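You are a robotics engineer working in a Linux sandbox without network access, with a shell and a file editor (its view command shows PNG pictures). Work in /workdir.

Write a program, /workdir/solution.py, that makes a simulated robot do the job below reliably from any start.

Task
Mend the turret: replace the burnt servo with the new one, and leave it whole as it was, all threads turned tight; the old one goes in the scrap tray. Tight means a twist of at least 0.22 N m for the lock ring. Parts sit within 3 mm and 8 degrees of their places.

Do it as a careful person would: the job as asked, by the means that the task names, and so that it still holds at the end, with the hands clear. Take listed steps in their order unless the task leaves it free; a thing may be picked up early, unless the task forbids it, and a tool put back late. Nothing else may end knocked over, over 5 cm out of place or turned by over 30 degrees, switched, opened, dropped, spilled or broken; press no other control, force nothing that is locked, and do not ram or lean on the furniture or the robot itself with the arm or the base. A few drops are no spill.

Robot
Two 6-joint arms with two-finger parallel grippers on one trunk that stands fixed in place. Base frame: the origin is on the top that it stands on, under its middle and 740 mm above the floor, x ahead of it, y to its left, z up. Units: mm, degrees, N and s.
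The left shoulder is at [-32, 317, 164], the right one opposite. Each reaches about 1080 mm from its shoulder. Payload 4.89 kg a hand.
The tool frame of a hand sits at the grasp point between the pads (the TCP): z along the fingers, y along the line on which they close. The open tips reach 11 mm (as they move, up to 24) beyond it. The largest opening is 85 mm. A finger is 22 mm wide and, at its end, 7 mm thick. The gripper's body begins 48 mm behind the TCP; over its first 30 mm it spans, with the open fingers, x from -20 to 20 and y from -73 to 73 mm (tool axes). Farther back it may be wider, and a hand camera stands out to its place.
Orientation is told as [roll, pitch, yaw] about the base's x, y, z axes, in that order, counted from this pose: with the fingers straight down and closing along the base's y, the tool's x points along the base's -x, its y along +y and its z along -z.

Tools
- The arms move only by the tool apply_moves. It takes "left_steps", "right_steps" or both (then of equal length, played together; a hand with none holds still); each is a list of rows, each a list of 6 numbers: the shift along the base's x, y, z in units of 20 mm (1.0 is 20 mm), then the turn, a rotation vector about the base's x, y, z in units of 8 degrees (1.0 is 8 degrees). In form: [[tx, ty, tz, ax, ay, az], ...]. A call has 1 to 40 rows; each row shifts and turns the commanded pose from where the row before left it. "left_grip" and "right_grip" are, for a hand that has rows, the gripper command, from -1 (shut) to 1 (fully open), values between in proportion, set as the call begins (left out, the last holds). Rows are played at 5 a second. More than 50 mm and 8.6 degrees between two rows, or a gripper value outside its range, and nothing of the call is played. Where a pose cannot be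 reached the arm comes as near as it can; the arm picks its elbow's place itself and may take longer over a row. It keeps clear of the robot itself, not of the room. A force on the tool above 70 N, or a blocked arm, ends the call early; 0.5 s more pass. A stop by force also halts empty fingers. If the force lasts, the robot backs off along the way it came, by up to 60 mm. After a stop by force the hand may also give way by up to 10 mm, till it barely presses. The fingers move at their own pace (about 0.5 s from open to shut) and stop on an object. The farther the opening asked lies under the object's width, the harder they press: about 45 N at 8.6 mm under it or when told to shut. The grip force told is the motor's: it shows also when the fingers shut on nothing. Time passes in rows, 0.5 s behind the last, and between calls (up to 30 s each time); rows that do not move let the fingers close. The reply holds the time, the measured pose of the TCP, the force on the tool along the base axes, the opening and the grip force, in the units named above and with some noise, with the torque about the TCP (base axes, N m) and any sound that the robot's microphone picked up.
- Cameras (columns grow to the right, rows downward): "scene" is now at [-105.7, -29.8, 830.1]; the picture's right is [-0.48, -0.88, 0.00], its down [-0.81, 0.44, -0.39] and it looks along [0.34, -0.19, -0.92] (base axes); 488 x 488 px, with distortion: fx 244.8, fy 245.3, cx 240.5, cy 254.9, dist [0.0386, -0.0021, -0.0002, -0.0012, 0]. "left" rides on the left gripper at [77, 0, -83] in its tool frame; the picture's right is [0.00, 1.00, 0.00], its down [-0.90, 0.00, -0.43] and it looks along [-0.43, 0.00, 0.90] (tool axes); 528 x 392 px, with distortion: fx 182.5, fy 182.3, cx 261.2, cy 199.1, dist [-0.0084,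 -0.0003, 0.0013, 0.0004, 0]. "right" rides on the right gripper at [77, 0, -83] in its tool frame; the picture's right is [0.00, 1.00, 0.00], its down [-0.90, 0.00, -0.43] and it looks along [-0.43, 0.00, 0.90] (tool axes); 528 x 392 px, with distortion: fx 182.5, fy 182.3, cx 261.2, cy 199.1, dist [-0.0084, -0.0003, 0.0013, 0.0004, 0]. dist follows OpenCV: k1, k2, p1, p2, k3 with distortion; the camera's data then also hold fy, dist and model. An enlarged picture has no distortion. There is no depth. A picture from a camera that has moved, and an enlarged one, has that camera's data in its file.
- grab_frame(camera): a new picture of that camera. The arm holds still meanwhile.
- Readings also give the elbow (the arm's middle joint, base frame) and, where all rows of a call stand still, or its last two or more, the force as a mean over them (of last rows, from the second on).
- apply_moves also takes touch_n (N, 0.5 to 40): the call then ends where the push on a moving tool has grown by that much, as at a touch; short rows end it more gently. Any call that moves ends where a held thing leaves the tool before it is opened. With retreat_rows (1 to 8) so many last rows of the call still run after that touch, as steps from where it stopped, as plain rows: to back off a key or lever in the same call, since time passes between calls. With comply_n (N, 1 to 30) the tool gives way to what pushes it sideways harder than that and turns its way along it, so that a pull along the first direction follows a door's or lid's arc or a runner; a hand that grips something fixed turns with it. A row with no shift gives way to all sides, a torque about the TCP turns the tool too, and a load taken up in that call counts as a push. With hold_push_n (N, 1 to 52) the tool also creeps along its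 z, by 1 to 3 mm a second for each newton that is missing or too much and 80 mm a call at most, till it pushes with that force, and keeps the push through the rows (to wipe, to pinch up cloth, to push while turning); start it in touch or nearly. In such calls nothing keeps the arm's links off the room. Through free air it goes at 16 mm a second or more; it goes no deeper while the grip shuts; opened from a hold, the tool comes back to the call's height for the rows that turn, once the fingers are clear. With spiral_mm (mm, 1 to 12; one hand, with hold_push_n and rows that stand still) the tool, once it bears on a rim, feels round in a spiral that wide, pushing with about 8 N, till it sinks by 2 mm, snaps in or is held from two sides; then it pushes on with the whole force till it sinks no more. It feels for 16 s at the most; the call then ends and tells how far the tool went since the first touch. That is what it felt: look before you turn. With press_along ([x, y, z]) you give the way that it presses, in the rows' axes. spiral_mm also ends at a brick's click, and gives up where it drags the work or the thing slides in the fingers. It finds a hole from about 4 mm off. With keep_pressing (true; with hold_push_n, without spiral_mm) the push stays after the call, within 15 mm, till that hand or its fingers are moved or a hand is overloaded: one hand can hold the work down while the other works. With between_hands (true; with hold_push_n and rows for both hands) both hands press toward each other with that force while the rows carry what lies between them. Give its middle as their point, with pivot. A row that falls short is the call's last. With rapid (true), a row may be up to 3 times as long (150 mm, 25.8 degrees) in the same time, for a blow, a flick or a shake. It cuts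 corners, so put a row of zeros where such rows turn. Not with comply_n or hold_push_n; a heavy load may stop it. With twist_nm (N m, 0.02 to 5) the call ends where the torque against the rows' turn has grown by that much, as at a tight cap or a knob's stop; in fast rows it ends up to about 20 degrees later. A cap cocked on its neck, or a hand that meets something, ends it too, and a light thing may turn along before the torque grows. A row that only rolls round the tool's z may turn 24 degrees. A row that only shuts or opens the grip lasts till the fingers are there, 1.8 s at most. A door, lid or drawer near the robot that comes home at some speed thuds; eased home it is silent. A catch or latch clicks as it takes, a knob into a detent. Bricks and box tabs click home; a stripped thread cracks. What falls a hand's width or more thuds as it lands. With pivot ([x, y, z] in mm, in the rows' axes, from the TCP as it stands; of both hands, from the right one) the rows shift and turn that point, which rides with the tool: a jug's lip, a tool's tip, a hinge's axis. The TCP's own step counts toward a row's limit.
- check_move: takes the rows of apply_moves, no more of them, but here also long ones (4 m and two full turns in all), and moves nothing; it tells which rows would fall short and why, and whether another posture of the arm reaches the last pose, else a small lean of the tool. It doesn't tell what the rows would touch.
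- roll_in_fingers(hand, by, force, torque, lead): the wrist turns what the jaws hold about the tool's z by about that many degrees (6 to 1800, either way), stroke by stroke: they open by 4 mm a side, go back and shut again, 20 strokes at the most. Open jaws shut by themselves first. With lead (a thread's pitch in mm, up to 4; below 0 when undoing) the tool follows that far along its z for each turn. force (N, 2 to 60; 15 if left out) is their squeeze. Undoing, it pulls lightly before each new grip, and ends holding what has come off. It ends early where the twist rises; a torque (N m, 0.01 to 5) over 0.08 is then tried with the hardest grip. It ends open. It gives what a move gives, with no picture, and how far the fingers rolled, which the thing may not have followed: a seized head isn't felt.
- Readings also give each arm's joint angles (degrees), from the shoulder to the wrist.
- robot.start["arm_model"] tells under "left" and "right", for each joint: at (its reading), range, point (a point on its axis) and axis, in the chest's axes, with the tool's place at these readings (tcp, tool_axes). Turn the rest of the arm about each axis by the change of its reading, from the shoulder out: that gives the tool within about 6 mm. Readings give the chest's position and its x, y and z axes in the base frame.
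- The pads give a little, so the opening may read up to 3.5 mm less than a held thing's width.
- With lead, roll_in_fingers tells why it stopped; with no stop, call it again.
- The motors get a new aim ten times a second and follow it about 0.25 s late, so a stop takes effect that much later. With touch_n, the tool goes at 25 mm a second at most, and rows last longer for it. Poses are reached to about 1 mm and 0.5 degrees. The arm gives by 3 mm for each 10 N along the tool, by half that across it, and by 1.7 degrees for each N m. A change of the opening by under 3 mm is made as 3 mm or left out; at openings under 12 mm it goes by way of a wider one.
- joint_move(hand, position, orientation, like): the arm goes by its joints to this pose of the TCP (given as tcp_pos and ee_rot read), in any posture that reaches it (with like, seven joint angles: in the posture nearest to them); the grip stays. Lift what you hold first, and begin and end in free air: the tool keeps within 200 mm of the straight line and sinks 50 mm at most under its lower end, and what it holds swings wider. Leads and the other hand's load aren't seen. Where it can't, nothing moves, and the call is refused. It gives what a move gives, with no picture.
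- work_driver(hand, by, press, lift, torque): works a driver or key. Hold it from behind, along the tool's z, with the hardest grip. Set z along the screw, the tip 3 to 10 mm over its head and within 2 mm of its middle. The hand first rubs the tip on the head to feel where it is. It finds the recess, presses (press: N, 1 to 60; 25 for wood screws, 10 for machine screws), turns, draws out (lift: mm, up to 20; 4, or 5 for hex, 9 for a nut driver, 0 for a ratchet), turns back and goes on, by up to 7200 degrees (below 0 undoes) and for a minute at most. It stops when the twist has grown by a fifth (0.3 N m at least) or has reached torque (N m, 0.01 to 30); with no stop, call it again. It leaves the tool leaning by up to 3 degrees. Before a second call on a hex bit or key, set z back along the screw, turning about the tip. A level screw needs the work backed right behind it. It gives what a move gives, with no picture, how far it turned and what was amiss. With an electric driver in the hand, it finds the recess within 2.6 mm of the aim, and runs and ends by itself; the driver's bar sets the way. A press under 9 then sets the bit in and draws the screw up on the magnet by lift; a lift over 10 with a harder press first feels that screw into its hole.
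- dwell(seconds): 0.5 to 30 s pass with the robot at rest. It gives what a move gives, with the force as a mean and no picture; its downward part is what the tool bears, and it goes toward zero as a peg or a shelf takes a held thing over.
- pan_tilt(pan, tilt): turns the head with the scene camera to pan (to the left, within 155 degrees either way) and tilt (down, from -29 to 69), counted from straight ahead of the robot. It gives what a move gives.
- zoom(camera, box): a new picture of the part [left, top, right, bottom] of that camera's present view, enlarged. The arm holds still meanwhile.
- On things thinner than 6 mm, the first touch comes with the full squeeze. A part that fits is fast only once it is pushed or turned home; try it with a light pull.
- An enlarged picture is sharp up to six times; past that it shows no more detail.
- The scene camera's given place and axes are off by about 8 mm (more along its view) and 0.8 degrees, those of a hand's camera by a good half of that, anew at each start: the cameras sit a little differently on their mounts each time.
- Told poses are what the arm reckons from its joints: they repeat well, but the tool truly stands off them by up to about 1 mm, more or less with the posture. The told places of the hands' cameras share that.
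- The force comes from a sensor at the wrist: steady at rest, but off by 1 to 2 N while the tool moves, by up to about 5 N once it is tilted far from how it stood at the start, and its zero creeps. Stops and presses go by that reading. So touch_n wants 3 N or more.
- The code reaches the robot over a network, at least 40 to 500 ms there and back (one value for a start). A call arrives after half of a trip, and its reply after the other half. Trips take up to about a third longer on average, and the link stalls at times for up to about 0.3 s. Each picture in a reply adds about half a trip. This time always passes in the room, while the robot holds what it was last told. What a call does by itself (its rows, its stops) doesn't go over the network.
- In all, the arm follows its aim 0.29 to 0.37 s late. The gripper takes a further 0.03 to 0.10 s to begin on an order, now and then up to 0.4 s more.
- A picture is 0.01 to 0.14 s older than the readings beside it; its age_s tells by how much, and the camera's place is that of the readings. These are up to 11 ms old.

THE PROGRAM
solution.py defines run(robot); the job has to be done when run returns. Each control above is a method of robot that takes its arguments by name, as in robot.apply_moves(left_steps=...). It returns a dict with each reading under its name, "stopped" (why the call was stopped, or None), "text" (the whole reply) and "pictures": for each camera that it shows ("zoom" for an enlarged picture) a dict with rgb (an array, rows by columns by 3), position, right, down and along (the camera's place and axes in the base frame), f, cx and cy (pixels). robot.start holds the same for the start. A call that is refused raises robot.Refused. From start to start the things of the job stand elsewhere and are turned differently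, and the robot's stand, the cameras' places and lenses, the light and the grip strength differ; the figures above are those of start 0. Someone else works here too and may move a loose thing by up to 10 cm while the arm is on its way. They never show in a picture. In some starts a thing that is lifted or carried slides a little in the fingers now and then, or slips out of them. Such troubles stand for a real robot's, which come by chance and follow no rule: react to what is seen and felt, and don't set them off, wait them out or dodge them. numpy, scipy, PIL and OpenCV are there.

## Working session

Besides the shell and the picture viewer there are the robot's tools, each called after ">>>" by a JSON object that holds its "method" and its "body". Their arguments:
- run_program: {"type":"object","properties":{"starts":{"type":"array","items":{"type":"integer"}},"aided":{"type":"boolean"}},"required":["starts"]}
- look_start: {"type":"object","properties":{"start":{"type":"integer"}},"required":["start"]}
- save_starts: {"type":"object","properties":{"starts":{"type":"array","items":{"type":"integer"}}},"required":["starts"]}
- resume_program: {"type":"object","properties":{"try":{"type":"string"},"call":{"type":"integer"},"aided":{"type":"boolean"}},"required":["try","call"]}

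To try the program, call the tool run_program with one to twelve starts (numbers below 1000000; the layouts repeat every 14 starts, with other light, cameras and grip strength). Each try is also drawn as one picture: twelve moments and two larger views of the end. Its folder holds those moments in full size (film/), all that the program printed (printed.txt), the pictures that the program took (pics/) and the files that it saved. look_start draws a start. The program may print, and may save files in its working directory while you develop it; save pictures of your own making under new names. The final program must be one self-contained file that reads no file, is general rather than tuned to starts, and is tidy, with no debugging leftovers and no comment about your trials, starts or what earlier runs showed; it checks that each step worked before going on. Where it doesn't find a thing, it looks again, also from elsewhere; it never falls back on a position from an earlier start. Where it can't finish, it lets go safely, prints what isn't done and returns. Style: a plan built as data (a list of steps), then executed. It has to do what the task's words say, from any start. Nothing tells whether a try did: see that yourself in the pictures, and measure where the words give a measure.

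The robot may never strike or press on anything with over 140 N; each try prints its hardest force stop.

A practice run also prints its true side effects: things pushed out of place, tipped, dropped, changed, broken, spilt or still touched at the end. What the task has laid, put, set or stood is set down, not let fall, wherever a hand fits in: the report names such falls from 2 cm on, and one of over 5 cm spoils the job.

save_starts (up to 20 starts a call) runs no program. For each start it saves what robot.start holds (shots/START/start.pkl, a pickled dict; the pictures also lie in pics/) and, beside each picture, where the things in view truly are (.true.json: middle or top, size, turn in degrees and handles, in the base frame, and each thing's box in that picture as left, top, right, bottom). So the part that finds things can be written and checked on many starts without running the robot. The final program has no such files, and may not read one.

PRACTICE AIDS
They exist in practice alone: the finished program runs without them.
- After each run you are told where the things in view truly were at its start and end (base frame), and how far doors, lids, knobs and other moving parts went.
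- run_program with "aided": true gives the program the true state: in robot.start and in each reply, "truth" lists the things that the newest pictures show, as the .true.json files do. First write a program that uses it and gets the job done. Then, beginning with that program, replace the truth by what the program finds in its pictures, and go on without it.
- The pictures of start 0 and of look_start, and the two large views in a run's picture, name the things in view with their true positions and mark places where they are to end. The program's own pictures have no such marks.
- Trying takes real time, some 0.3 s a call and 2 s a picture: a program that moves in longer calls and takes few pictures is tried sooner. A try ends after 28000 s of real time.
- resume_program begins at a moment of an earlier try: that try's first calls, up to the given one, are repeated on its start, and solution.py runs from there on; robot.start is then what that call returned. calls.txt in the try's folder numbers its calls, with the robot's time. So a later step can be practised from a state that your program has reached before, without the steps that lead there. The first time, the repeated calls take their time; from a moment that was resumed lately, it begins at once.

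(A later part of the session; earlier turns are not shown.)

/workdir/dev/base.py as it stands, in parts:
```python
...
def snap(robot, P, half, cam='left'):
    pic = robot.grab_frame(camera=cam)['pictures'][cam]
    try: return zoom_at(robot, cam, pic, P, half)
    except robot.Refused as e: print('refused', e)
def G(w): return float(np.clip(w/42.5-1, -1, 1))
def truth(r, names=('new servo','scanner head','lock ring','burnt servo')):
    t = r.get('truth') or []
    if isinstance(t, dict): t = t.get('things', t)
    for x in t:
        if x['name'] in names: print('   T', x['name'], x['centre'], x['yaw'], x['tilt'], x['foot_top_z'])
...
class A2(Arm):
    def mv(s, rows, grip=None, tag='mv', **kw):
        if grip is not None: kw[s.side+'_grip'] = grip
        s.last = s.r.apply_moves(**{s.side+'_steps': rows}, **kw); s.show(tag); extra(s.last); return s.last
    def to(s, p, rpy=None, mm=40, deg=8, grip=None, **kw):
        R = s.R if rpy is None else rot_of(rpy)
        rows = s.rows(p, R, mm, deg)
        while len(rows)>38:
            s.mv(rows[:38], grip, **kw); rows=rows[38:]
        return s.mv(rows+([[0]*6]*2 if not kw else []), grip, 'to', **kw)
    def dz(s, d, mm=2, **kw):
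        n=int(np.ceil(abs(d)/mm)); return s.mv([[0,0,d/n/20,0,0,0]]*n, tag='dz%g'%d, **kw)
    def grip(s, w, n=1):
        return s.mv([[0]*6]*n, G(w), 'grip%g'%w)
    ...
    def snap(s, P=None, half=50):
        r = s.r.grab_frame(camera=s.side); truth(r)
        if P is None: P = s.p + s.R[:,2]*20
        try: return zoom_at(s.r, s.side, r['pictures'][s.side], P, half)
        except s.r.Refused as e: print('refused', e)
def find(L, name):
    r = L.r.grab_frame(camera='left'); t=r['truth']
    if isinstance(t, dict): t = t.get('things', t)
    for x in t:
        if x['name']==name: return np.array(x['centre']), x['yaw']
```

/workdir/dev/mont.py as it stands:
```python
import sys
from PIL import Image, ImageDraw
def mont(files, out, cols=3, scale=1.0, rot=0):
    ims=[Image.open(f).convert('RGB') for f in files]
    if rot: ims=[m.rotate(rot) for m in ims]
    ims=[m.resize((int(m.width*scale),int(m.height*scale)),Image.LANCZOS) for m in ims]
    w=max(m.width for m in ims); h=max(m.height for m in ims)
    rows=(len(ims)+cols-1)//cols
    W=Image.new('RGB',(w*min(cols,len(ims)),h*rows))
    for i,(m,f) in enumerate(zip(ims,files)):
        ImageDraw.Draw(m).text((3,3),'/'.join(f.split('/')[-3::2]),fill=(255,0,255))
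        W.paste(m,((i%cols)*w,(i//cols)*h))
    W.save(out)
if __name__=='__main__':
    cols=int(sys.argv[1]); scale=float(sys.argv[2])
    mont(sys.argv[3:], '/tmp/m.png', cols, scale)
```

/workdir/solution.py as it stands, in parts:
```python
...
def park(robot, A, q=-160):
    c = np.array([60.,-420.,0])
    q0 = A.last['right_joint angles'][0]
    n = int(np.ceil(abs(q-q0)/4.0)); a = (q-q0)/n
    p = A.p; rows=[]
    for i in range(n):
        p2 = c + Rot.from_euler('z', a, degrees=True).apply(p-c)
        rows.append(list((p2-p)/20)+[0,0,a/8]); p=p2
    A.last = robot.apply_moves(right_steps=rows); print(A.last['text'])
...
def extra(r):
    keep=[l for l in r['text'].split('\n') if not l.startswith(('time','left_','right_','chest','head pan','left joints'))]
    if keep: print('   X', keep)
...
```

```bash
cd /workdir; grep -E '^(to|mv|dz|grip|roll|   T new)' runs/012_start0/printed.txt | cut -c1-160 | head -22; python3 dev/mont.py 4 0.92 $(ls runs/012_start0/pics/*zoom.png | tail -10); tail -1 runs/012_start0/calls.txt
cat dev/base.py > solution.py; cat >> solution.py <<'EOF'
def run(robot):
    L = A2(robot, 'left')
    L.dz(-2,1)
    for i in range(4): L.mv([[0,0,0,0,0,3]]*1+[[0]*6]*3)
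    L.snap()
    for k in range(5):
        for i in range(5):
            r = L.mv([[0,0,-0.2/20,0,0,-1.5]]*5, twist_nm=0.15)
            if r['stopped']: break
            L.mv([[0]*6]*2)
        truth(robot.grab_frame(camera='left'), ['lock ring'])
        if r['stopped']: break
        L.grip(72); L.mv([[0,0,0,0,0,3]]*12+[[0,0,0,0,0,1.5]]+[[0]*6]*2); L.grip(0,2)
    for i in range(8): L.mv([[0,0,0,0,0,-1/8]]*2+[[0]*6]*3)
    L.snap()
EOF
```

```text
to 236.7 [199.9, -290.2, 130.1] [0.1, 0.0, -73.3] F [0.4, -0.5, -0.2] T [0.09, 0.04, 0.0] w 35.6 0.0 None
to 238.4 [156.4, -304.0, 99.7] [-0.2, -20.0, -72.8] F [-0.8, 0.1, -0.1] T [-0.03, -0.14, 0.05] w 35.6 0.0 None
to 240.4 [161.8, -320.0, 52.4] [-0.3, -20.0, -72.8] F [-0.9, -0.2, -0.1] T [0.02, -0.15, 0.07] w 35.6 0.0 None
   T new servo [164.0, -328.0, 24.0] 107.0 0 [2.0, 46.0]
grip0 241.9 [161.7, -319.9, 52.7] [-0.3, -20.0, -72.8] F [-1.0, 0.1, 0.3] T [0.02, -0.15, 0.06] w 16.0 45.1 None
grip0 243.2 [161.7, -319.9, 52.7] [-0.3, -20.0, -72.8] F [-0.9, -0.2, 0.4] T [0.02, -0.14, 0.06] w 16.0 44.9 None
   T new servo [164.0, -328.0, 24.0] 107.0 1 [2.0, 46.0]
to 245.3 [161.5, -310.6, 82.2] [-0.3, -20.0, -72.8] F [-0.7, -0.3, -1.4] T [-0.02, -0.14, 0.06] w 16.0 44.7 None
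to 247.3 [181.9, -280.9, 122.9] [-0.3, -20.0, -72.8] F [-0.9, -0.5, -1.1] T [0.03, -0.17, 0.06] w 16.0 44.9 None
   T new servo [184.0, -289.0, 94.0] 107.0 1 [72.0, 116.0]
to 250.8 [235.3, -280.4, 124.5] [0.2, -20.3, -0.1] F [0.4, -0.7, -0.5] T [0.1, 0.02, 0.05] w 16.0 44.6 None
to 254.3 [234.8, -312.6, 118.7] [-0.2, -20.1, 89.9] F [0.9, 0.2, -0.5] T [0.01, 0.12, 0.04] w 16.0 45.3 None
to 255.7 [234.9, -312.8, 101.3] [0.1, -19.6, 90.3] F [0.5, 0.0, -0.2] T [0.03, 0.06, 0.02] w 16.0 44.9 None
   T new servo [235.0, -304.0, 72.0] -90.0 1 [50.0, 94.0]
dz-35 261.1 [235.3, -312.9, 73.6] [0.1, -19.7, 90.2] F [0.8, -0.1, 1.5] T [0.03, 0.08, 0.03] w 16.0 44.6 stopped in row 22 (left hand): the force on the tool ch
grip0 262.5 [235.3, -312.8, 73.6] [0.1, -19.7, 90.2] F [0.6, 0.0, 1.1] T [0.03, 0.07, 0.02] w 16.0 44.7 None
   T new servo [235.0, -305.0, 44.0] -90.0 1 [22.0, 66.0]
grip36 263.9 [235.3, -312.8, 73.5] [0.1, -19.7, 90.2] F [0.5, 0.1, 0.1] T [0.0, 0.08, 0.02] w 35.6 0.1 None
to 265.7 [235.0, -312.5, 122.7] [0.1, -19.7, 90.2] F [0.4, -0.1, -0.5] T [0.06, 0.06, 0.01] w 35.6 0.1 None
   T new servo [235.0, -305.0, 44.0] -90.0 0 [23.0, 66.0]
to 269.6 [320.1, -83.6, 130.2] [-0.1, 0.1, 0.0] F [-0.7, -0.7, -0.3] T [0.11, -0.11, 0.01] w 85.2 0.2 None
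to 271.1 [348.2, -82.4, 59.5] [-0.1, 0.1, 0.1] F [-0.7, -0.6, 0.4] T [0.1, -0.11, 0.02] w 85.2 0.0 None
233 291.6 s zoom
```

View /tmp/m.png

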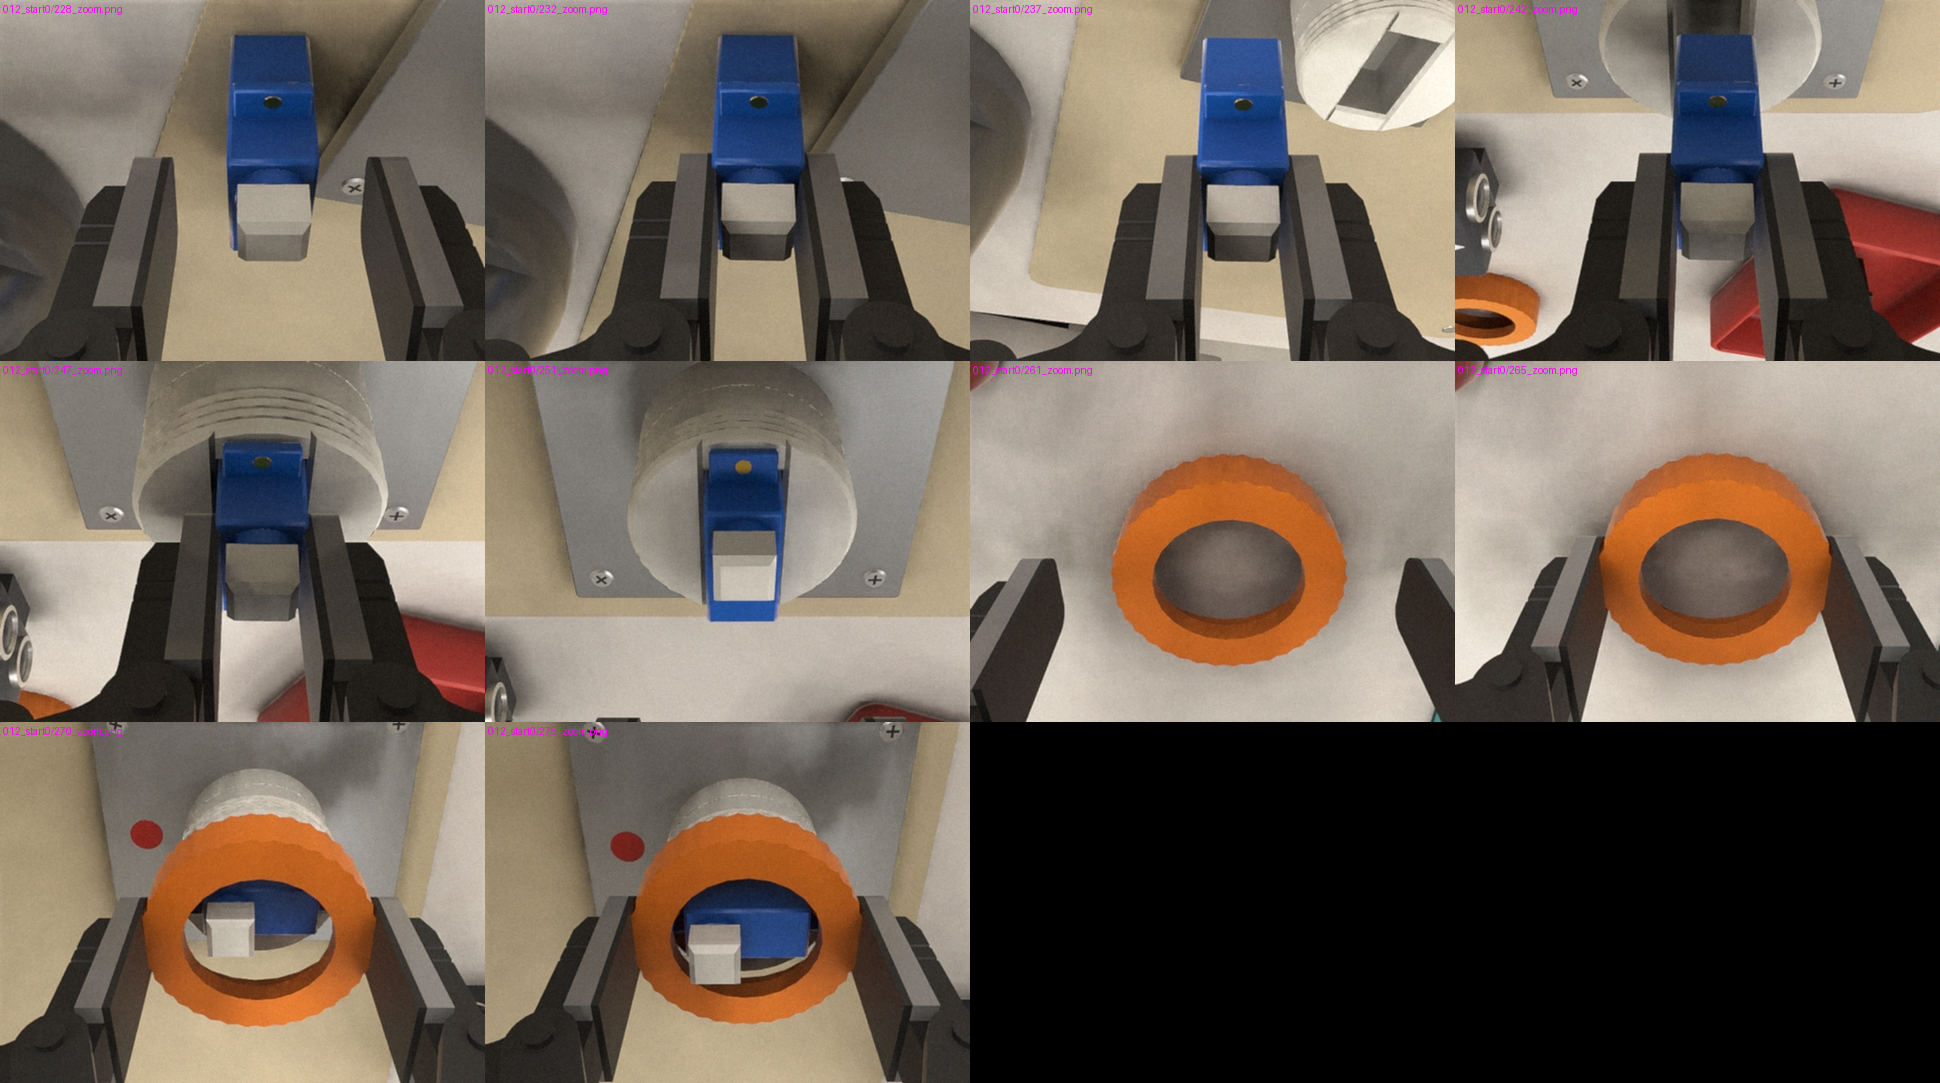

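>>> {"method": "resume_program", "body": {"try": "012_start0", "call": 233, "aided": true}}

```text
start 0: the program ran to its end; ended at 389 s after 65 calls; force stops 0; side effects: turret ring is still touched; picture: runs/013_start0/film.png
truly, at the start (base frame, mm): new servo middle [164.0, -328.0, 24.0], turned 107.0 degrees; scanner head middle [233.0, -313.0, 75.0], turned -90.0 degrees; lock ring middle [235.0, -305.0, 42.0], turned -90.0 degrees; burnt servo middle [235.0, -305.0, 44.0], turned -90.0 degrees; scrap tray top [169.0, -118.0, 4.0], turned -113.0 degrees; leaflet middle [557.0, -404.0, 133.0], turned -92.0 degrees; red-topped wall middle [372.0, 104.0, 23.0], turned -90.0 degrees; red-topped wall middle [326.0, 104.0, 23.0], turned -90.0 degrees; green-topped wall middle [280.0, 104.0, 23.0], turned -90.0 degrees; red-topped wall middle [234.0, 104.0, 23.0], turned -90.0 degrees; red-topped wall middle [188.0, 104.0, 23.0], turned -90.0 degrees; red scrap tray middle [169.0, -118.0, 13.0], turned -113.0 degrees
truly, at the end (base frame, mm): new servo middle [235.0, -305.0, 44.0], turned -90.0 degrees; scanner head middle [329.0, -200.0, 17.0], turned -90.0 degrees; lock ring middle [235.0, -305.0, 43.0], turned 42.0 degrees; burnt servo middle [169.0, -118.0, 26.0], turned -90.0 degrees; scrap tray top [169.0, -118.0, 4.0], turned -113.0 degrees; red scrap tray middle [169.0, -118.0, 13.0], turned -113.0 degrees; leaflet middle [557.0, -404.0, 133.0], turned -92.0 degrees; folded orange t-shirt middle [-80.0, -876.0, 52.0], turned 171.0 degrees; red-topped wall middle [234.0, 104.0, 23.0], turned -90.0 degrees; green-topped wall middle [280.0, 104.0, 23.0], turned -90.0 degrees; red-topped wall middle [188.0, 104.0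, 23.0], turned -90.0 degrees; red-topped wall middle [326.0, 104.0, 23.0], turned -90.0 degrees; folded orange t-shirt middle [-74.0, -877.0, 31.0], turned 172.0 degrees; folded orange t-shirt middle [-72.0, -869.0, 10.0], turned 169.0 degrees; red-topped wall middle [372.0, 104.0, 23.0], turned -90.0 degrees
0.0, 155.7] F [-2.6, -0.5, 4.6] T [0.52, -0.45, 0.01] w 57.2 44.7 None
mv 358.9 [235.8, -305.2, 54.7] [-0.4, 0.0, 155.6] F [3.7, 10.2, 9.6] T [-0.05, 0.22, 0.01] w 57.2 44.3 None
   T lock ring [235.0, -305.0, 44.0] -130.0 0 [37.0, 51.0]
grip72 361.1 [235.9, -305.2, 54.5] [-0.2, -0.1, 155.2] F [-0.3, -0.5, -0.5] T [0.08, -0.05, 0.01] w 72.0 0.1 None
mv 364.8 [235.4, -306.0, 51.4] [0.0, -0.2, 95.9] F [-0.2, -0.8, -0.3] T [0.11, -0.03, 0.01] w 72.0 0.0 None
grip0 366.8 [235.3, -306.1, 51.9] [0.1, -0.1, 95.8] F [-0.3, -0.8, -0.4] T [0.11, -0.05, -0.03] w 57.2 44.8 None
mv 368.6 [234.3, -305.7, 51.3] [0.0, -0.1, 35.8] F [-5.5, 0.1, 2.3] T [0.05, -0.18, 0.06] w 57.2 44.6 None
mv 369.7 [234.3, -305.7, 51.3] [-0.1, -0.1, 35.6] F [-4.4, -0.2, 1.8] T [0.1, -0.03, 0.01] w 57.2 44.6 None
mv 371.6 [234.0, -304.6, 50.8] [-0.3, 0.0, -24.3] F [-5.2, 5.0, 2.9] T [0.05, -0.08, 0.03] w 57.2 44.9 None
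mv 372.7 [234.1, -304.6, 50.8] [-0.3, 0.0, -24.5] F [-4.5, 3.7, 2.5] T [0.13, 0.06, 0.01] w 57.2 44.3 None
mv 374.7 [235.2, -303.7, 50.2] [-0.3, 0.0, -83.8] F [-0.8, 0.1, 0.3] T [0.11, -0.06, -0.27] w 57.2 44.1 stopped in row 5 (left hand): the torque grew by the amount asked; the commanded pose is now the measured one
   X ['stopped in row 5 (left hand): the torque grew by the amount asked; the commanded pose is now the measured one']
   T lock ring [235.0, -305.0, 43.0] 50.0 0 [36.0, 50.0]
mv 376.6 [235.2, -303.8, 50.3] [-0.3, 0.1, -84.3] F [-0.8, -0.9, 0.0] T [0.11, -0.13, 0.27] w 57.2 43.9 None
mv 378.4 [235.3, -303.8, 50.2] [-0.2, 0.1, -86.3] F [-0.5, -0.9, 0.2] T [0.13, -0.1, 0.29] w 57.2 44.0 None
mv 380.1 [235.3, -303.8, 50.2] [-0.2, 0.1, -88.3] F [-0.7, -1.2, -0.4] T [0.17, -0.11, 0.3] w 57.2 44.2 None
mv 381.9 [235.3, -303.8, 50.2] [-0.2, 0.1, -90.3] F [-0.7, -0.4, -0.4] T [0.06, -0.11, 0.31] w 57.2 44.0 None
mv 383.6 [235.4, -303.8, 50.2] [-0.3, 0.1, -91.7] F [-0.9, -0.6, -0.1] T [0.08, -0.12, 0.51] w 57.2 44.5 None
mv 385.4 [235.4, -303.9, 50.2] [-0.3, 0.1, -92.1] F [-1.8, -1.3, -0.4] T [0.04, -0.07, 1.51] w 56.8 44.5 None
mv 387.1 [235.4, -303.8, 50.2] [-0.3, 0.2, -93.4] F [-2.1, -1.6, -0.1] T [0.09, -0.09, 1.99] w 57.2 44.2 None
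mv 388.9 [235.5, -303.8, 50.1] [-0.2, 0.2, -95.9] F [-0.6, -0.8, 0.4] T [0.1, -0.1, 1.68] w 57.6 44.9 None
   T new servo [235.0, -305.0, 44.0] -90.0 0 [22.0, 66.0]
   T scanner head [329.0, -200.0, 17.0] -90.0 0 [0.0, 34.0]
   T lock ring [235.0, -305.0, 42.0] 42.0 0 [35.0, 50.0]
   T burnt servo [169.0, -118.0, 26.0] -90.0 0 [4.0, 48.0]
```

```bash
cd /workdir; grep -E '^(to|mv|dz|grip|roll|   T lock|   X)' runs/013_start0/printed.txt | cut -c1-150 | head -52 | awk '{print}' | sed 's/ None//'; tail -1 runs/013_start0/calls.txt
cat dev/base.py > solution.py; cat >> solution.py <<'EOF'
def run(robot):
    L = A2(robot, 'left')
    L.mv([[0,0,0,0,0,2/8]]+[[0]*6]*3)
    L.grip(75); L.to([235,-305,130]); L.snap([235,-305,50],40)
    L.to([329,-200,130],[0,0,0], grip=1); L.to([329,-200,70]); c,y=find(L,'scanner head'); print(c,y)
    y+=90; c=c+Rot.from_euler('z',y,degrees=True).apply([1.5,0,0])
    L.to([c[0],c[1],70],[0,0,y], grip=G(70)); L.to([c[0],c[1],34], mm=15); L.grip(0,2); L.snap()
    L.to([c[0],c[1],125]); L.to([235,-313,125],[0,0,0]); L.to([235,-313,105]); L.snap()
    L.dz(-20,1,touch_n=5); L.grip(0,3); L.snap(); L.grip(70); L.to([235,-313,140]); L.snap([235,-313,90])
EOF
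```

```text
dz-2 292.8 [235.9, -305.0, 68.4] [0.1, 0.1, 0.0] F [0.6, 4.0, 5.0] T [0.14, -0.06, -0.01] w 57.2 44.8
mv 295.0 [235.0, -305.1, 67.3] [0.1, -0.3, 22.6] F [0.0, 3.3, 2.8] T [0.08, -0.06, -0.63] w 58.4 40.6
mv 297.3 [235.0, -305.2, 66.8] [-0.1, -0.2, 46.3] F [-2.7, 3.0, 0.0] T [-0.03, -0.18, -0.85] w 58.8 42.0
mv 298.8 [235.1, -305.6, 66.8] [0.2, -0.2, 69.9] F [-3.0, 1.8, 1.0] T [0.08, -0.01, -1.22] w 58.8 41.1
mv 301.0 [235.3, -306.3, 66.8] [0.0, -0.1, 96.1] F [0.3, -0.5, 0.0] T [0.06, -0.08, -1.51] w 58.0 44.8
   T lock ring [235.0, -305.0, 50.0] 46.0 0 [43.0, 57.0]
mv 303.1 [234.4, -305.6, 66.6] [0.2, 0.1, 37.2] F [-4.7, -0.6, 2.3] T [0.15, -0.04, 0.04] w 58.0 44.7
mv 304.3 [234.5, -305.6, 66.7] [0.5, 0.1, 37.1] F [-4.1, -1.5, 2.5] T [0.23, 0.09, 0.0] w 58.0 44.3
mv 306.0 [234.2, -304.6, 66.3] [0.5, 0.2, -22.7] F [-6.2, 1.9, 4.5] T [0.35, -0.1, 0.05] w 58.0 44.2
mv 307.2 [234.2, -304.6, 66.2] [0.5, 0.2, -22.9] F [-5.0, 1.9, 3.6] T [0.76, -0.18, -0.03] w 58.0 44.8
mv 308.9 [235.1, -304.0, 65.9] [0.4, 0.4, -82.7] F [-4.9, 4.0, 5.8] T [0.34, -0.43, 0.0] w 58.0 44.4
mv 310.1 [235.1, -304.0, 65.9] [0.4, 0.4, -82.8] F [-3.3, 4.9, 6.4] T [0.28, -0.37, 0.0] w 58.0 44.1
mv 311.9 [235.7, -304.5, 65.2] [0.2, 0.1, -142.7] F [-0.1, 3.4, 5.5] T [-0.12, -0.24, 0.04] w 58.0 44.1
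mv 313.0 [235.7, -304.5, 65.2] [0.3, 0.2, -142.8] F [-0.8, 3.9, 6.3] T [-0.13, -0.33, 0.0] w 58.0 43.9
mv 314.9 [235.8, -304.9, 65.1] [0.3, -0.1, 157.2] F [-0.3, 4.6, 7.0] T [-0.07, -0.05, 0.05] w 58.0 43.8
mv 316.1 [235.8, -304.9, 65.0] [0.1, 0.0, 157.1] F [-1.0, 6.9, 7.6] T [-0.4, 0.02, -0.03] w 58.0 43.9
   T lock ring [235.0, -305.0, 48.0] 108.0 0 [41.0, 55.0]
grip72 317.9 [235.8, -304.9, 64.9] [0.1, 0.0, 156.9] F [-0.7, -0.3, 0.0] T [0.05, -0.1, 0.01] w 72.0 0.1
mv 321.6 [235.3, -306.2, 61.9] [0.1, -0.2, 95.9] F [-0.4, -0.4, -0.6] T [0.07, -0.06, 0.0] w 72.0 0.0
grip0 322.9 [235.2, -306.2, 62.3] [0.1, -0.1, 95.9] F [-2.1, -2.7, 1.1] T [0.06, -0.06, 0.0] w 57.2 44.2
mv 324.7 [234.4, -305.7, 62.1] [-0.2, 0.0, 36.0] F [-4.6, -0.4, 5.0] T [0.09, -0.03, 0.03] w 57.2 44.4
mv 325.8 [234.3, -305.7, 62.1] [-0.4, 0.0, 35.9] F [-3.3, -1.3, 3.3] T [0.0, 0.0, 0.0] w 57.2 45.0
mv 327.6 [234.1, -304.3, 61.5] [-0.2, 0.0, -24.0] F [-5.5, 3.1, 5.5] T [0.05, 0.05, 0.05] w 57.2 44.7
mv 328.7 [234.1, -304.3, 61.4] [-0.1, 0.0, -24.2] F [-4.1, 7.2, 5.8] T [0.26, 0.06, 0.03] w 57.2 44.4
mv 330.5 [235.1, -303.5, 61.1] [-0.1, 0.1, -84.1] F [-2.8, 8.0, 8.9] T [0.19, 0.14, 0.04] w 57.2 44.1
mv 331.6 [235.1, -303.5, 61.0] [-0.1, 0.1, -84.2] F [-3.2, 7.6, 8.7] T [0.25, 0.02, 0.01] w 57.2 44.0
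mv 333.4 [236.3, -304.0, 60.6] [-0.2, 0.2, -143.9] F [2.0, 8.2, 8.0] T [0.07, 0.03, 0.04] w 57.2 44.3
mv 334.5 [236.3, -304.1, 60.6] [-0.4, 0.2, -144.1] F [1.2, 6.0, 6.4] T [0.25, -0.07, 0.02] w 57.2 44.3
mv 336.3 [236.3, -305.5, 60.3] [-0.3, 0.1, 156.0] F [1.2, 2.7, 8.2] T [-0.06, -0.26, 0.05] w 57.2 44.5
mv 337.4 [236.3, -305.5, 60.3] [-0.1, 0.1, 155.9] F [1.3, 1.7, 7.5] T [0.06, -0.22, 0.02] w 57.2 44.2
   T lock ring [235.0, -305.0, 46.0] 170.0 0 [39.0, 53.0]
grip72 339.2 [236.3, -305.4, 60.2] [-0.1, 0.1, 155.9] F [-1.1, -0.5, -0.2] T [0.09, -0.18, 0.02] w 72.4 0.1
mv 342.9 [235.1, -305.4, 56.1] [0.0, -0.2, 95.9] F [-0.3, -0.6, 0.0] T [0.1, -0.06, 0.01] w 72.4 0.0
grip0 344.4 [235.3, -305.4, 56.6] [0.0, -0.2, 95.9] F [-0.6, -0.9, 0.1] T [0.14, -0.13, 0.02] w 57.2 44.4
mv 346.2 [234.6, -305.1, 56.1] [0.0, -0.1, 35.8] F [-3.2, 2.2, 3.3] T [0.09, -0.05, 0.05] w 57.2 44.4
mv 347.3 [234.6, -305.1, 56.1] [0.0, -0.1, 35.7] F [-3.2, 2.2, 3.2] T [0.1, -0.08, 0.05] w 57.2 44.8
mv 349.1 [234.5, -304.5, 56.0] [-0.1, -0.1, -24.2] F [-3.5, 3.2, 3.1] T [0.07, -0.12, 0.05] w 57.2 45.3
mv 350.2 [234.5, -304.5, 56.0] [-0.1, -0.1, -24.3] F [-3.4, 3.2, 2.9] T [0.06, -0.1, 0.05] w 57.2 44.4
mv 352.0 [235.2, -304.3, 55.6] [-0.3, -0.1, -84.3] F [-1.3, 6.7, 5.7] T [0.08, 0.02, 0.05] w 57.2 44.5
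mv 353.1 [235.2, -304.3, 55.6] [-0.4, 0.0, -84.3] F [-1.6, 5.7, 5.8] T [0.13, 0.03, 0.04] w 57.2 44.4
mv 354.9 [235.9, -304.6, 54.9] [-0.4, -0.1, -144.2] F [-1.4, 5.0, 9.1] T [0.27, 0.06, 0.05] w 57.2 44.6
mv 356.0 [235.9, -304.6, 54.9] [-0.5, 0.0, -144.4] F [-3.1, 7.2, 10.0] T [0.21, -0.11, -0.03] w 57.2 44.8
mv 357.8 [235.8, -305.2, 54.8] [-0.3, 0.0, 155.7] F [-2.6, -0.5, 4.6] T [0.52, -0.45, 0.01] w 57.2 44.7
mv 358.9 [235.8, -305.2, 54.7] [-0.4, 0.0, 155.6] F [3.7, 10.2, 9.6] T [-0.05, 0.22, 0.01] w 57.2 44.3
   T lock ring [235.0, -305.0, 44.0] -130.0 0 [37.0, 51.0]
grip72 361.1 [235.9, -305.2, 54.5] [-0.2, -0.1, 155.2] F [-0.3, -0.5, -0.5] T [0.08, -0.05, 0.01] w 72.0 0.1
mv 364.8 [235.4, -306.0, 51.4] [0.0, -0.2, 95.9] F [-0.2, -0.8, -0.3] T [0.11, -0.03, 0.01] w 72.0 0.0
grip0 366.8 [235.3, -306.1, 51.9] [0.1, -0.1, 95.8] F [-0.3, -0.8, -0.4] T [0.11, -0.05, -0.03] w 57.2 44.8
mv 368.6 [234.3, -305.7, 51.3] [0.0, -0.1, 35.8] F [-5.5, 0.1, 2.3] T [0.05, -0.18, 0.06] w 57.2 44.6
mv 369.7 [234.3, -305.7, 51.3] [-0.1, -0.1, 35.6] F [-4.4, -0.2, 1.8] T [0.1, -0.03, 0.01] w 57.2 44.6
mv 371.6 [234.0, -304.6, 50.8] [-0.3, 0.0, -24.3] F [-5.2, 5.0, 2.9] T [0.05, -0.08, 0.03] w 57.2 44.9
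mv 372.7 [234.1, -304.6, 50.8] [-0.3, 0.0, -24.5] F [-4.5, 3.7, 2.5] T [0.13, 0.06, 0.01] w 57.2 44.3
298 389.2 s zoom
```

>>> {"method": "resume_program", "body": {"try": "013_start0", "call": 298, "aided": true}}

```text
start 0: the program ran to its end; ended at 419 s after 26 calls; force stops 0; side effects: none; picture: runs/014_start0/film.png
truly, at the start (base frame, mm): new servo middle [164.0, -328.0, 24.0], turned 107.0 degrees; scanner head middle [233.0, -313.0, 75.0], turned -90.0 degrees; lock ring middle [235.0, -305.0, 42.0], turned -90.0 degrees; burnt servo middle [235.0, -305.0, 44.0], turned -90.0 degrees; scrap tray top [169.0, -118.0, 4.0], turned -113.0 degrees; leaflet middle [557.0, -404.0, 133.0], turned -92.0 degrees; red-topped wall middle [372.0, 104.0, 23.0], turned -90.0 degrees; red-topped wall middle [326.0, 104.0, 23.0], turned -90.0 degrees; green-topped wall middle [280.0, 104.0, 23.0], turned -90.0 degrees; red-topped wall middle [234.0, 104.0, 23.0], turned -90.0 degrees; red-topped wall middle [188.0, 104.0, 23.0], turned -90.0 degrees; red scrap tray middle [169.0, -118.0, 13.0], turned -113.0 degrees
truly, at the end (base frame, mm): new servo middle [235.0, -305.0, 44.0], turned -90.0 degrees; scanner head middle [233.0, -313.0, 75.0], turned -90.0 degrees; lock ring middle [235.0, -305.0, 43.0], turned 43.0 degrees; burnt servo middle [169.0, -118.0, 26.0], turned -90.0 degrees; scrap tray top [169.0, -118.0, 4.0], turned -113.0 degrees; red scrap tray middle [169.0, -118.0, 13.0], turned -113.0 degrees; leaflet middle [557.0, -404.0, 133.0], turned -92.0 degrees; folded orange t-shirt middle [-80.0, -876.0, 52.0], turned 171.0 degrees; folded orange t-shirt middle [-74.0, -877.0, 31.0], turned 172.0 degrees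; folded orange t-shirt middle [-72.0, -869.0, 10.0], turned 169.0 degrees; red-topped wall middle [234.0, 104.0, 23.0], turned -90.0 degrees; green-topped wall middle [280.0, 104.0, 23.0], turned -90.0 degrees; red-topped wall middle [188.0, 104.0, 23.0], turned -90.0 degrees; red-topped wall middle [326.0, 104.0, 23.0], turned -90.0 degrees
1] w 85.2 0.1 None
to 399.2 [328.4, -200.8, 70.1] [0.2, -0.4, 0.1] F [-0.3, -0.6, 0.0] T [0.09, -0.06, 0.02] w 85.2 0.0 None
[ 329. -200.   17.] -90.0
to 400.8 [330.7, -199.6, 70.1] [-0.3, -0.1, 0.1] F [-0.6, -0.5, 0.3] T [0.09, -0.09, 0.02] w 70.5 0.1 None
to 402.5 [330.7, -199.7, 33.4] [-0.3, -0.1, 0.1] F [-0.4, -0.4, 0.6] T [0.08, -0.06, 0.02] w 70.5 0.0 None
grip0 404.5 [330.7, -199.7, 33.8] [-0.2, -0.1, 0.1] F [-0.4, -0.7, 0.6] T [0.15, -0.07, 0.02] w 48.0 44.5 None
   T new servo [235.0, -305.0, 44.0] -90.0 0 [22.0, 66.0]
   T scanner head [329.0, -200.0, 17.0] -90.0 1 [0.0, 35.0]
   T lock ring [235.0, -305.0, 42.0] 43.0 0 [35.0, 49.0]
   T burnt servo [169.0, -118.0, 26.0] -90.0 0 [4.0, 48.0]
to 406.6 [330.4, -199.7, 125.1] [-0.2, -0.1, 0.1] F [-0.6, -0.4, -1.3] T [0.07, -0.11, 0.01] w 48.0 45.2 None
to 408.6 [234.6, -313.4, 125.3] [0.0, 0.2, 0.1] F [-0.1, 0.0, -0.3] T [0.02, -0.02, 0.01] w 48.0 44.8 None
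to 410.0 [235.4, -313.0, 104.5] [0.0, 0.3, 0.1] F [-0.5, -0.3, -0.1] T [0.06, -0.1, 0.02] w 48.0 45.0 None
   T new servo [235.0, -305.0, 44.0] -90.0 0 [22.0, 66.0]
   T scanner head [233.0, -313.0, 88.0] -90.0 1 [70.0, 105.0]
   T lock ring [235.0, -305.0, 42.0] 43.0 0 [35.0, 49.0]
   T burnt servo [169.0, -118.0, 26.0] -90.0 0 [4.0, 48.0]
dz-20 414.5 [235.6, -313.1, 91.7] [0.0, 0.3, 0.1] F [-0.1, -0.8, 1.0] T [0.1, -0.03, 0.02] w 48.0 44.4 stopped in row 18 (left hand): the force on the tool changed by as much as was asked; the commanded pose now lies on the row's line, as far along as the tool got
   X ["stopped in row 18 (left hand): the force on the tool changed by as much as was asked; the commanded pose now lies on the row's line, as far along as the tool got"]
grip0 415.8 [235.6, -313.0, 91.7] [0.0, 0.3, 0.1] F [-0.2, -0.6, 0.7] T [0.09, -0.05, 0.03] w 48.0 44.3 None
   T new servo [235.0, -305.0, 44.0] -90.0 0 [23.0, 66.0]
   T scanner head [233.0, -313.0, 75.0] -90.0 1 [58.0, 92.0]
   T lock ring [235.0, -305.0, 43.0] 43.0 0 [36.0, 50.0]
   T burnt servo [169.0, -118.0, 26.0] -90.0 0 [4.0, 48.0]
grip70 417.3 [235.6, -313.0, 91.6] [0.0, 0.4, 0.1] F [-0.4, -0.5, 0.4] T [0.07, -0.08, 0.03] w 70.9 0.0 None
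to 418.8 [234.5, -313.0, 140.0] [0.1, 0.4, 0.1] F [-0.5, -0.4, -0.5] T [0.08, -0.07, 0.0] w 70.9 0.1 None
   T new servo [235.0, -305.0, 44.0] -90.0 0 [23.0, 66.0]
   T scanner head [233.0, -313.0, 75.0] -90.0 0 [58.0, 92.0]
   T lock ring [235.0, -305.0, 43.0] 43.0 0 [36.0, 50.0]
   T burnt servo [169.0, -118.0, 26.0] -90.0 0 [4.0, 48.0]
```

```bash
cd /workdir; cat > dev/aided.py <<'EOF'
import numpy as np, cv2, pickle, time
from scipy.spatial.transform import Rotation as Rot
R0 = np.diag([-1.0, 1.0, -1.0])
def rot_of(rpy): return Rot.from_euler('xyz', rpy, degrees=True).as_matrix() @ R0
def G(w): return float(np.clip(w/42.5-1, -1, 1))
Z=[[0]*6]
def dirv(a): return np.array([np.cos(np.radians(a)), np.sin(np.radians(a)), 0])
class H:
    def __init__(s, robot):
        s.r=robot; s.last=robot.start; s.held=None; s.rel=None; s.data=[]; s.known={}; s.yaw=0.; s.tilt=0.
        s.tr(robot.start)
    p=property(lambda s: np.array(s.last['left_tcp_pos']))
    R=property(lambda s: rot_of(s.last['left_ee_rot']))
    w=property(lambda s: s.last['left_grip_width'])
    def tr(s, r):
        t=r.get('truth') or []
        if isinstance(t,dict): t=t.get('things',t)
        for x in t:
            if 'centre' in x or x['name']=='scrap tray':
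                o=s.known.get(x['name']); x.setdefault('centre',x.get('top'))
                if o and x['name'] in('new servo','scanner head','lock ring','burnt servo','scrap tray') and x['name']!=s.held and np.linalg.norm(np.subtract(o['centre'],x['centre']))>2.5:
                    print('  MOVED',s.last['time'],x['name'],o['centre'],o['yaw'],'->',x['centre'],x['yaw'],x.get('tilt'),'tcp',s.p)
                s.known[x['name']]=x
    def mv(s, rows, grip=None, **kw):
        if grip is not None: kw['left_grip']=G(grip)
        s.last=s.r.apply_moves(left_steps=rows, **kw); s.tr(s.last)
        ex=[l for l in s.last['text'].split('\n') if not l.startswith(('time','left_','right_','chest','head pan','left joints','right joints')) and 'as much as was asked' not in l and 'torque grew' not in l]
        if ex: print('  X',s.last['time'],ex)
        if s.held:
            x=s.known[s.held]; rel=s.R.T@(np.array(x['centre'])-s.p)
            if s.rel is None: s.rel=rel; s.t0=x['tilt']
            if np.linalg.norm(rel-s.rel)>1.6 or abs(x['tilt']-s.t0)>1:
                print('  SLID',s.last['time'],s.held,s.rel.round(1),'->',rel.round(1),'tilt',x['tilt'],'yaw',x['yaw'],'c',x['centre'],'w',s.w,'tcp',s.p); s.rel=rel; s.t0=x['tilt']
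        return s.last
    def to(s,p,yaw=None,tilt=None,mm=35,deg=8,grip=None):
        yaw=s.yaw if yaw is None else yaw; tilt=s.tilt if tilt is None else tilt
        d=np.asarray(p,float)-s.p
        n=int(max(1,np.ceil(np.linalg.norm(d)/mm),np.ceil(np.hypot(yaw-s.yaw,tilt-s.tilt)/deg)))
        rows=[]; R=s.R
        for i in range(1,n+1):
            R2=rot_of([0,s.tilt+(tilt-s.tilt)*i/n,s.yaw+(yaw-s.yaw)*i/n])
            rows.append(list(d/n/20)+list(Rot.from_matrix(R2@R.T).as_rotvec(degrees=True)/8)); R=R2
        rows+=Z; s.yaw,s.tilt=yaw,tilt
        for i in range(0,len(rows),40): s.mv(rows[i:i+40],grip)
    def dz(s,d,mm=1.5,**kw):
        n=int(np.ceil(abs(d)/mm)); return s.mv([[0,0,d/n/20,0,0,0]]*n,**kw)
    def grip(s,w): s.mv(Z*3,w)
    def keep(s,tag,r,cam):
        s.tr(r); s.data.append(dict(tag=tag,pic=r['pictures'][cam],p=s.p,R=s.R,w=s.w,truth={k:dict(v) for k,v in s.known.items()}))
    def frame(s,tag,cam='left'): s.keep(tag,s.r.grab_frame(camera=cam),cam)
    def zoom(s,tag,P,half):
        c=s.p+s.R@[77,0,-83]; d=s.R.T@(np.asarray(P,float)-c); q=s.r.start['pictures']['left']
        z=d@[-0.431,0,0.902]; u=q['cx']+q['f']*d[1]/z; v=q['cy']+q['f']*(d@[-0.902,0,-0.431])/z; h=q['f']*half/z
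        H_,W_=q['rgb'].shape[:2]
        s.keep(tag,s.r.zoom(camera='left',box=[int(max(0,u-h*1.347)),int(max(0,v-h)),int(min(W_,u+h*1.347)),int(min(H_,v+h))]),'zoom')
    def inhand(s,tag): s.zoom(tag,s.p+s.R[:,2]*22,45)
    def c(s,n): return np.array(s.known[n]['centre'],float)
def pose(h,name):
    c=h.c(name); y=h.known[name]['yaw']
    if name=='scanner head': y+=90; c=c+1.7*dirv(y)
    return c,y
def feasible(h,poses):
    p,R=h.p,h.R; rows=[]; y0=h.yaw
    poses=[(p,(y0+poses[0][1])/2,0)]+poses
    for q,y,t in poses:
        R2=rot_of([0,t,y]); rows.append(list((q-p)/20)+list(Rot.from_matrix(R2@R.T).as_rotvec(degrees=True)/8)); p,R=q,R2
    return 'every row' in h.r.check_move(left_steps=rows)['text']
def pick(h,name,up,reach,opening):
    for k in range(4):
        c,y=pose(h,name)
        if name=='lock ring': y=0
        ys=sorted([(y+240)%360-240,(y+420)%360-240],key=lambda a:abs(a+65))
        if name=='scanner head': ys=sorted(ys,key=abs)
        for t,yy in [(t,yy) for t in (0,-12,12,-20,20,-30,30) for yy in ys]:
            z=rot_of([0,t,yy])[:,2]; g=c+[0,0,up]-z*reach
            if feasible(h,[(np.array([g[0],g[1],125.]),yy,t),(g-z*45,yy,t),(g,yy,t)]): break
        else: print('no grasp'); return None
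        h.to([h.p[0],h.p[1],max(h.p[2],120)]); h.to([*(g-z*45)[:2],max(120,g[2]+45)],yy,t,grip=opening); h.frame('over '+name)
        if np.linalg.norm(pose(h,name)[0]-c)>3: continue
        h.to(g-z*45); h.zoom('near '+name,c,45)
        if np.linalg.norm(pose(h,name)[0]-c)>3: continue
        h.to(g,mm=15); h.inhand('open '+name)
        if np.linalg.norm(pose(h,name)[0]-c)>3: continue
        h.grip(0); h.held=name; h.rel=None; h.mv(Z); h.inhand('shut '+name)
        print('picked',name,h.last['time'],'yaw',yy,'tilt',t,'w',h.w)
        return c-h.p,y
def lost(h,lo):
    if h.w<lo:
        print('  LOST',h.held,h.known[h.held]); n=h.held; h.held=None; h.mv(Z*5,85); h.to([h.p[0],h.p[1],170],tilt=0); h.frame('lost '+n); h.zoom('lost '+n,h.c(n),60); print(h.known[n]); raise StopIteration
def put(h,xy,ztouch,opening,lo):
    n=h.held
    h.to([h.p[0],h.p[1],122],mm=20); lost(h,lo); h.to([xy[0],xy[1],122]); lost(h,lo); h.to([xy[0],xy[1],ztouch+12],mm=20); lost(h,lo); h.inhand('carried '+n)
    h.dz(-24,touch_n=4); lost(h,lo); h.held=None; h.grip(opening); h.to([xy[0],xy[1],122]); h.zoom('put '+n,h.c(n),70)
def fit(h,name,target,yaw,above,opening,lo,rel,y):
    turn=((yaw-y+h.yaw+240)%360-240)-h.yaw
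    g=target-Rot.from_euler('z',turn,degrees=True).apply(rel)
    h.to([h.p[0],h.p[1],125],mm=20); lost(h,lo); h.to([g[0],g[1],125],h.yaw+turn); lost(h,lo); h.to(g+[0,0,above],mm=15); lost(h,lo)
    h.inhand('above '+name); d=target-pose(h,name)[0]
    if np.hypot(*d[:2])>1.4: g[:2]+=d[:2]
    h.to(g+[0,0,above]); h.dz(-above-6,touch_n=6); lost(h,lo); print('fit',name,h.p-g,h.last['left_wrist_force']); h.inhand('in '+name); h.held=None
def job(robot,h):
    c=np.array([60.,-420.,0]); q0=h.last['right_joint angles'][0]; n=int(np.ceil(abs(-160-q0)/4)); a=(-160-q0)/n
    p=np.array(h.last['right_tcp_pos']); rows=[]
    for i in range(n):
        p2=c+Rot.from_euler('z',a,degrees=True).apply(p-c); rows.append(list((p2-p)/20)+[0,0,a/8]); p=p2
    h.last=robot.apply_moves(right_steps=rows); print(h.last['right_joint angles'],h.last['stopped'])
    robot.pan_tilt(pan=-35,tilt=62); h.frame('scene','scene'); h.keep('scenezoom',robot.zoom(camera='scene',box=[150,150,350,350]),'zoom')
    T=h.c('lock ring')*[1,1,0]
    h.to([T[0]+70,T[1]+60,290]); h.frame('survey')
    for y in (-90,90,0):
        h.to(T+dirv(y)*40+[0,0,150],y); h.zoom('cal',T+[0,0,45],62)
    rel,y=pick(h,'scanner head',5,12,70)
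    put(h,T+[125,95,0],34,70,40)
    h.to(T+[25,0,125],0,grip=85); h.zoom('ring on',T+[0,0,45],50)
    h.to(T+[0,0,122]); h.to(T+[0,0,59],mm=20)
    for k in range(6):
        h.mv([[0,0,0,0,0,-(h.yaw+180)/8/12]]*12+Z,74); h.yaw=-180; h.to(T+[0,0,59+k*1.8]); h.grip(0); h.dz(2,1)
        h.mv([[0,0,2.5/30/20,0,0,1.5]]*22+Z); h.yaw+=264
        print('undo',h.last['time'],h.p,h.last['left_wrist_force'],h.last['left_wrist_torque'],h.known['lock ring']['centre'])
        if h.last['left_wrist_force'][2]>-2.5:
            h.dz(2,1); h.mv(Z*2)
            if h.last['left_wrist_force'][2]>-2.5: break
    h.held='lock ring'; h.rel=None; h.mv(Z); h.inhand('shut lock ring'); h.to([*T[:2],110],mm=15); lost(h,50); h.to([*T[:2],122],0)
    put(h,T+[125,205,0],27,78,50)
    h.to(T+[0,30,125],-90,grip=36); h.zoom('burnt in',T+[0,0,45],50)
    h.to(T+[0,0,122]); h.to(T+[0,0,73],mm=20); h.inhand('open burnt servo'); h.grip(0); h.held='burnt servo'; h.rel=None; h.mv(Z); h.inhand('shut burnt servo')
    h.to([*T[:2],122],mm=10); lost(h,10)
    put(h,h.c('scrap tray'),54,36,10)
    h.to(T+[0,-40,125],-90); h.zoom('pocket',T+[0,0,45],45)
    rel,y=pick(h,'new servo',7,23,36)
    fit(h,'new servo',T+[0,0,44.5],-90,28,36,10,rel,y); h.grip(36); h.to([h.p[0],h.p[1],125],mm=20); h.zoom('new in',T+[0,0,45],50)
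    rel,y=pick(h,'lock ring',0,18.5,85)
    fit(h,'lock ring',T+[0,0,50],y+84-h.yaw,14,74,50,rel,y)
    for k in range(7):
        h.dz(-1.5,1); y0=h.last['left_joint angles'][6]
        r=h.mv([[0,0,-2.5/30/20,0,0,-1.5]]*22+Z,twist_nm=0.15); h.yaw+=h.last['left_joint angles'][6]-y0
        print('do',h.last['time'],h.p,h.last['left_wrist_force'],h.last['left_wrist_torque'],h.known['lock ring']['centre'],bool(r['stopped']))
        if r['stopped']: break
        h.grip(74); h.mv([[0,0,0,0,0,(84-h.yaw)/8/12]]*12+Z); h.yaw=84; h.to(T+[0,0,h.p[2]+1]); h.grip(0)
    if h.yaw<-150:
        h.grip(74); h.to(h.p,-60); h.grip(0)
    for k in range(14):
        h.mv([[0,0,0,0,0,-1/8]]*2+Z*2); h.yaw-=2; print(h.last['left_wrist_torque'][2],end=' ')
        if h.last['left_wrist_torque'][2]>0.42: break
    print(); h.grip(78); h.to([*T[:2],125]); h.zoom('tight',T+[0,0,45],50)
    rel,y=pick(h,'scanner head',5,12,70)
    fit(h,'scanner head',T+[0,-8,75],0,13,70,40,rel,y); h.grip(70); h.to([h.p[0],h.p[1],150]); h.zoom('end',T+[0,0,60],60)
    print('END',{k:(v['centre'],v['yaw'],v.get('tilt')) for k,v in h.known.items() if k in('new servo','scanner head','lock ring','burnt servo')})
def run(robot):
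    h=H(robot); t=time.time()
    try: job(robot,h)
    except StopIteration: pass
    finally:
        for d in h.data: d['pic']=dict(d['pic'],rgb=cv2.imencode('.png',d['pic']['rgb'])[1])
        pickle.dump(h.data,open('data.pkl','wb')); print('real',time.time()-t)
EOF
cp dev/aided.py solution.py; df -h /workdir | tail -1
```

```text
/dev/vda        252G  1.5G   80G   2% /
```

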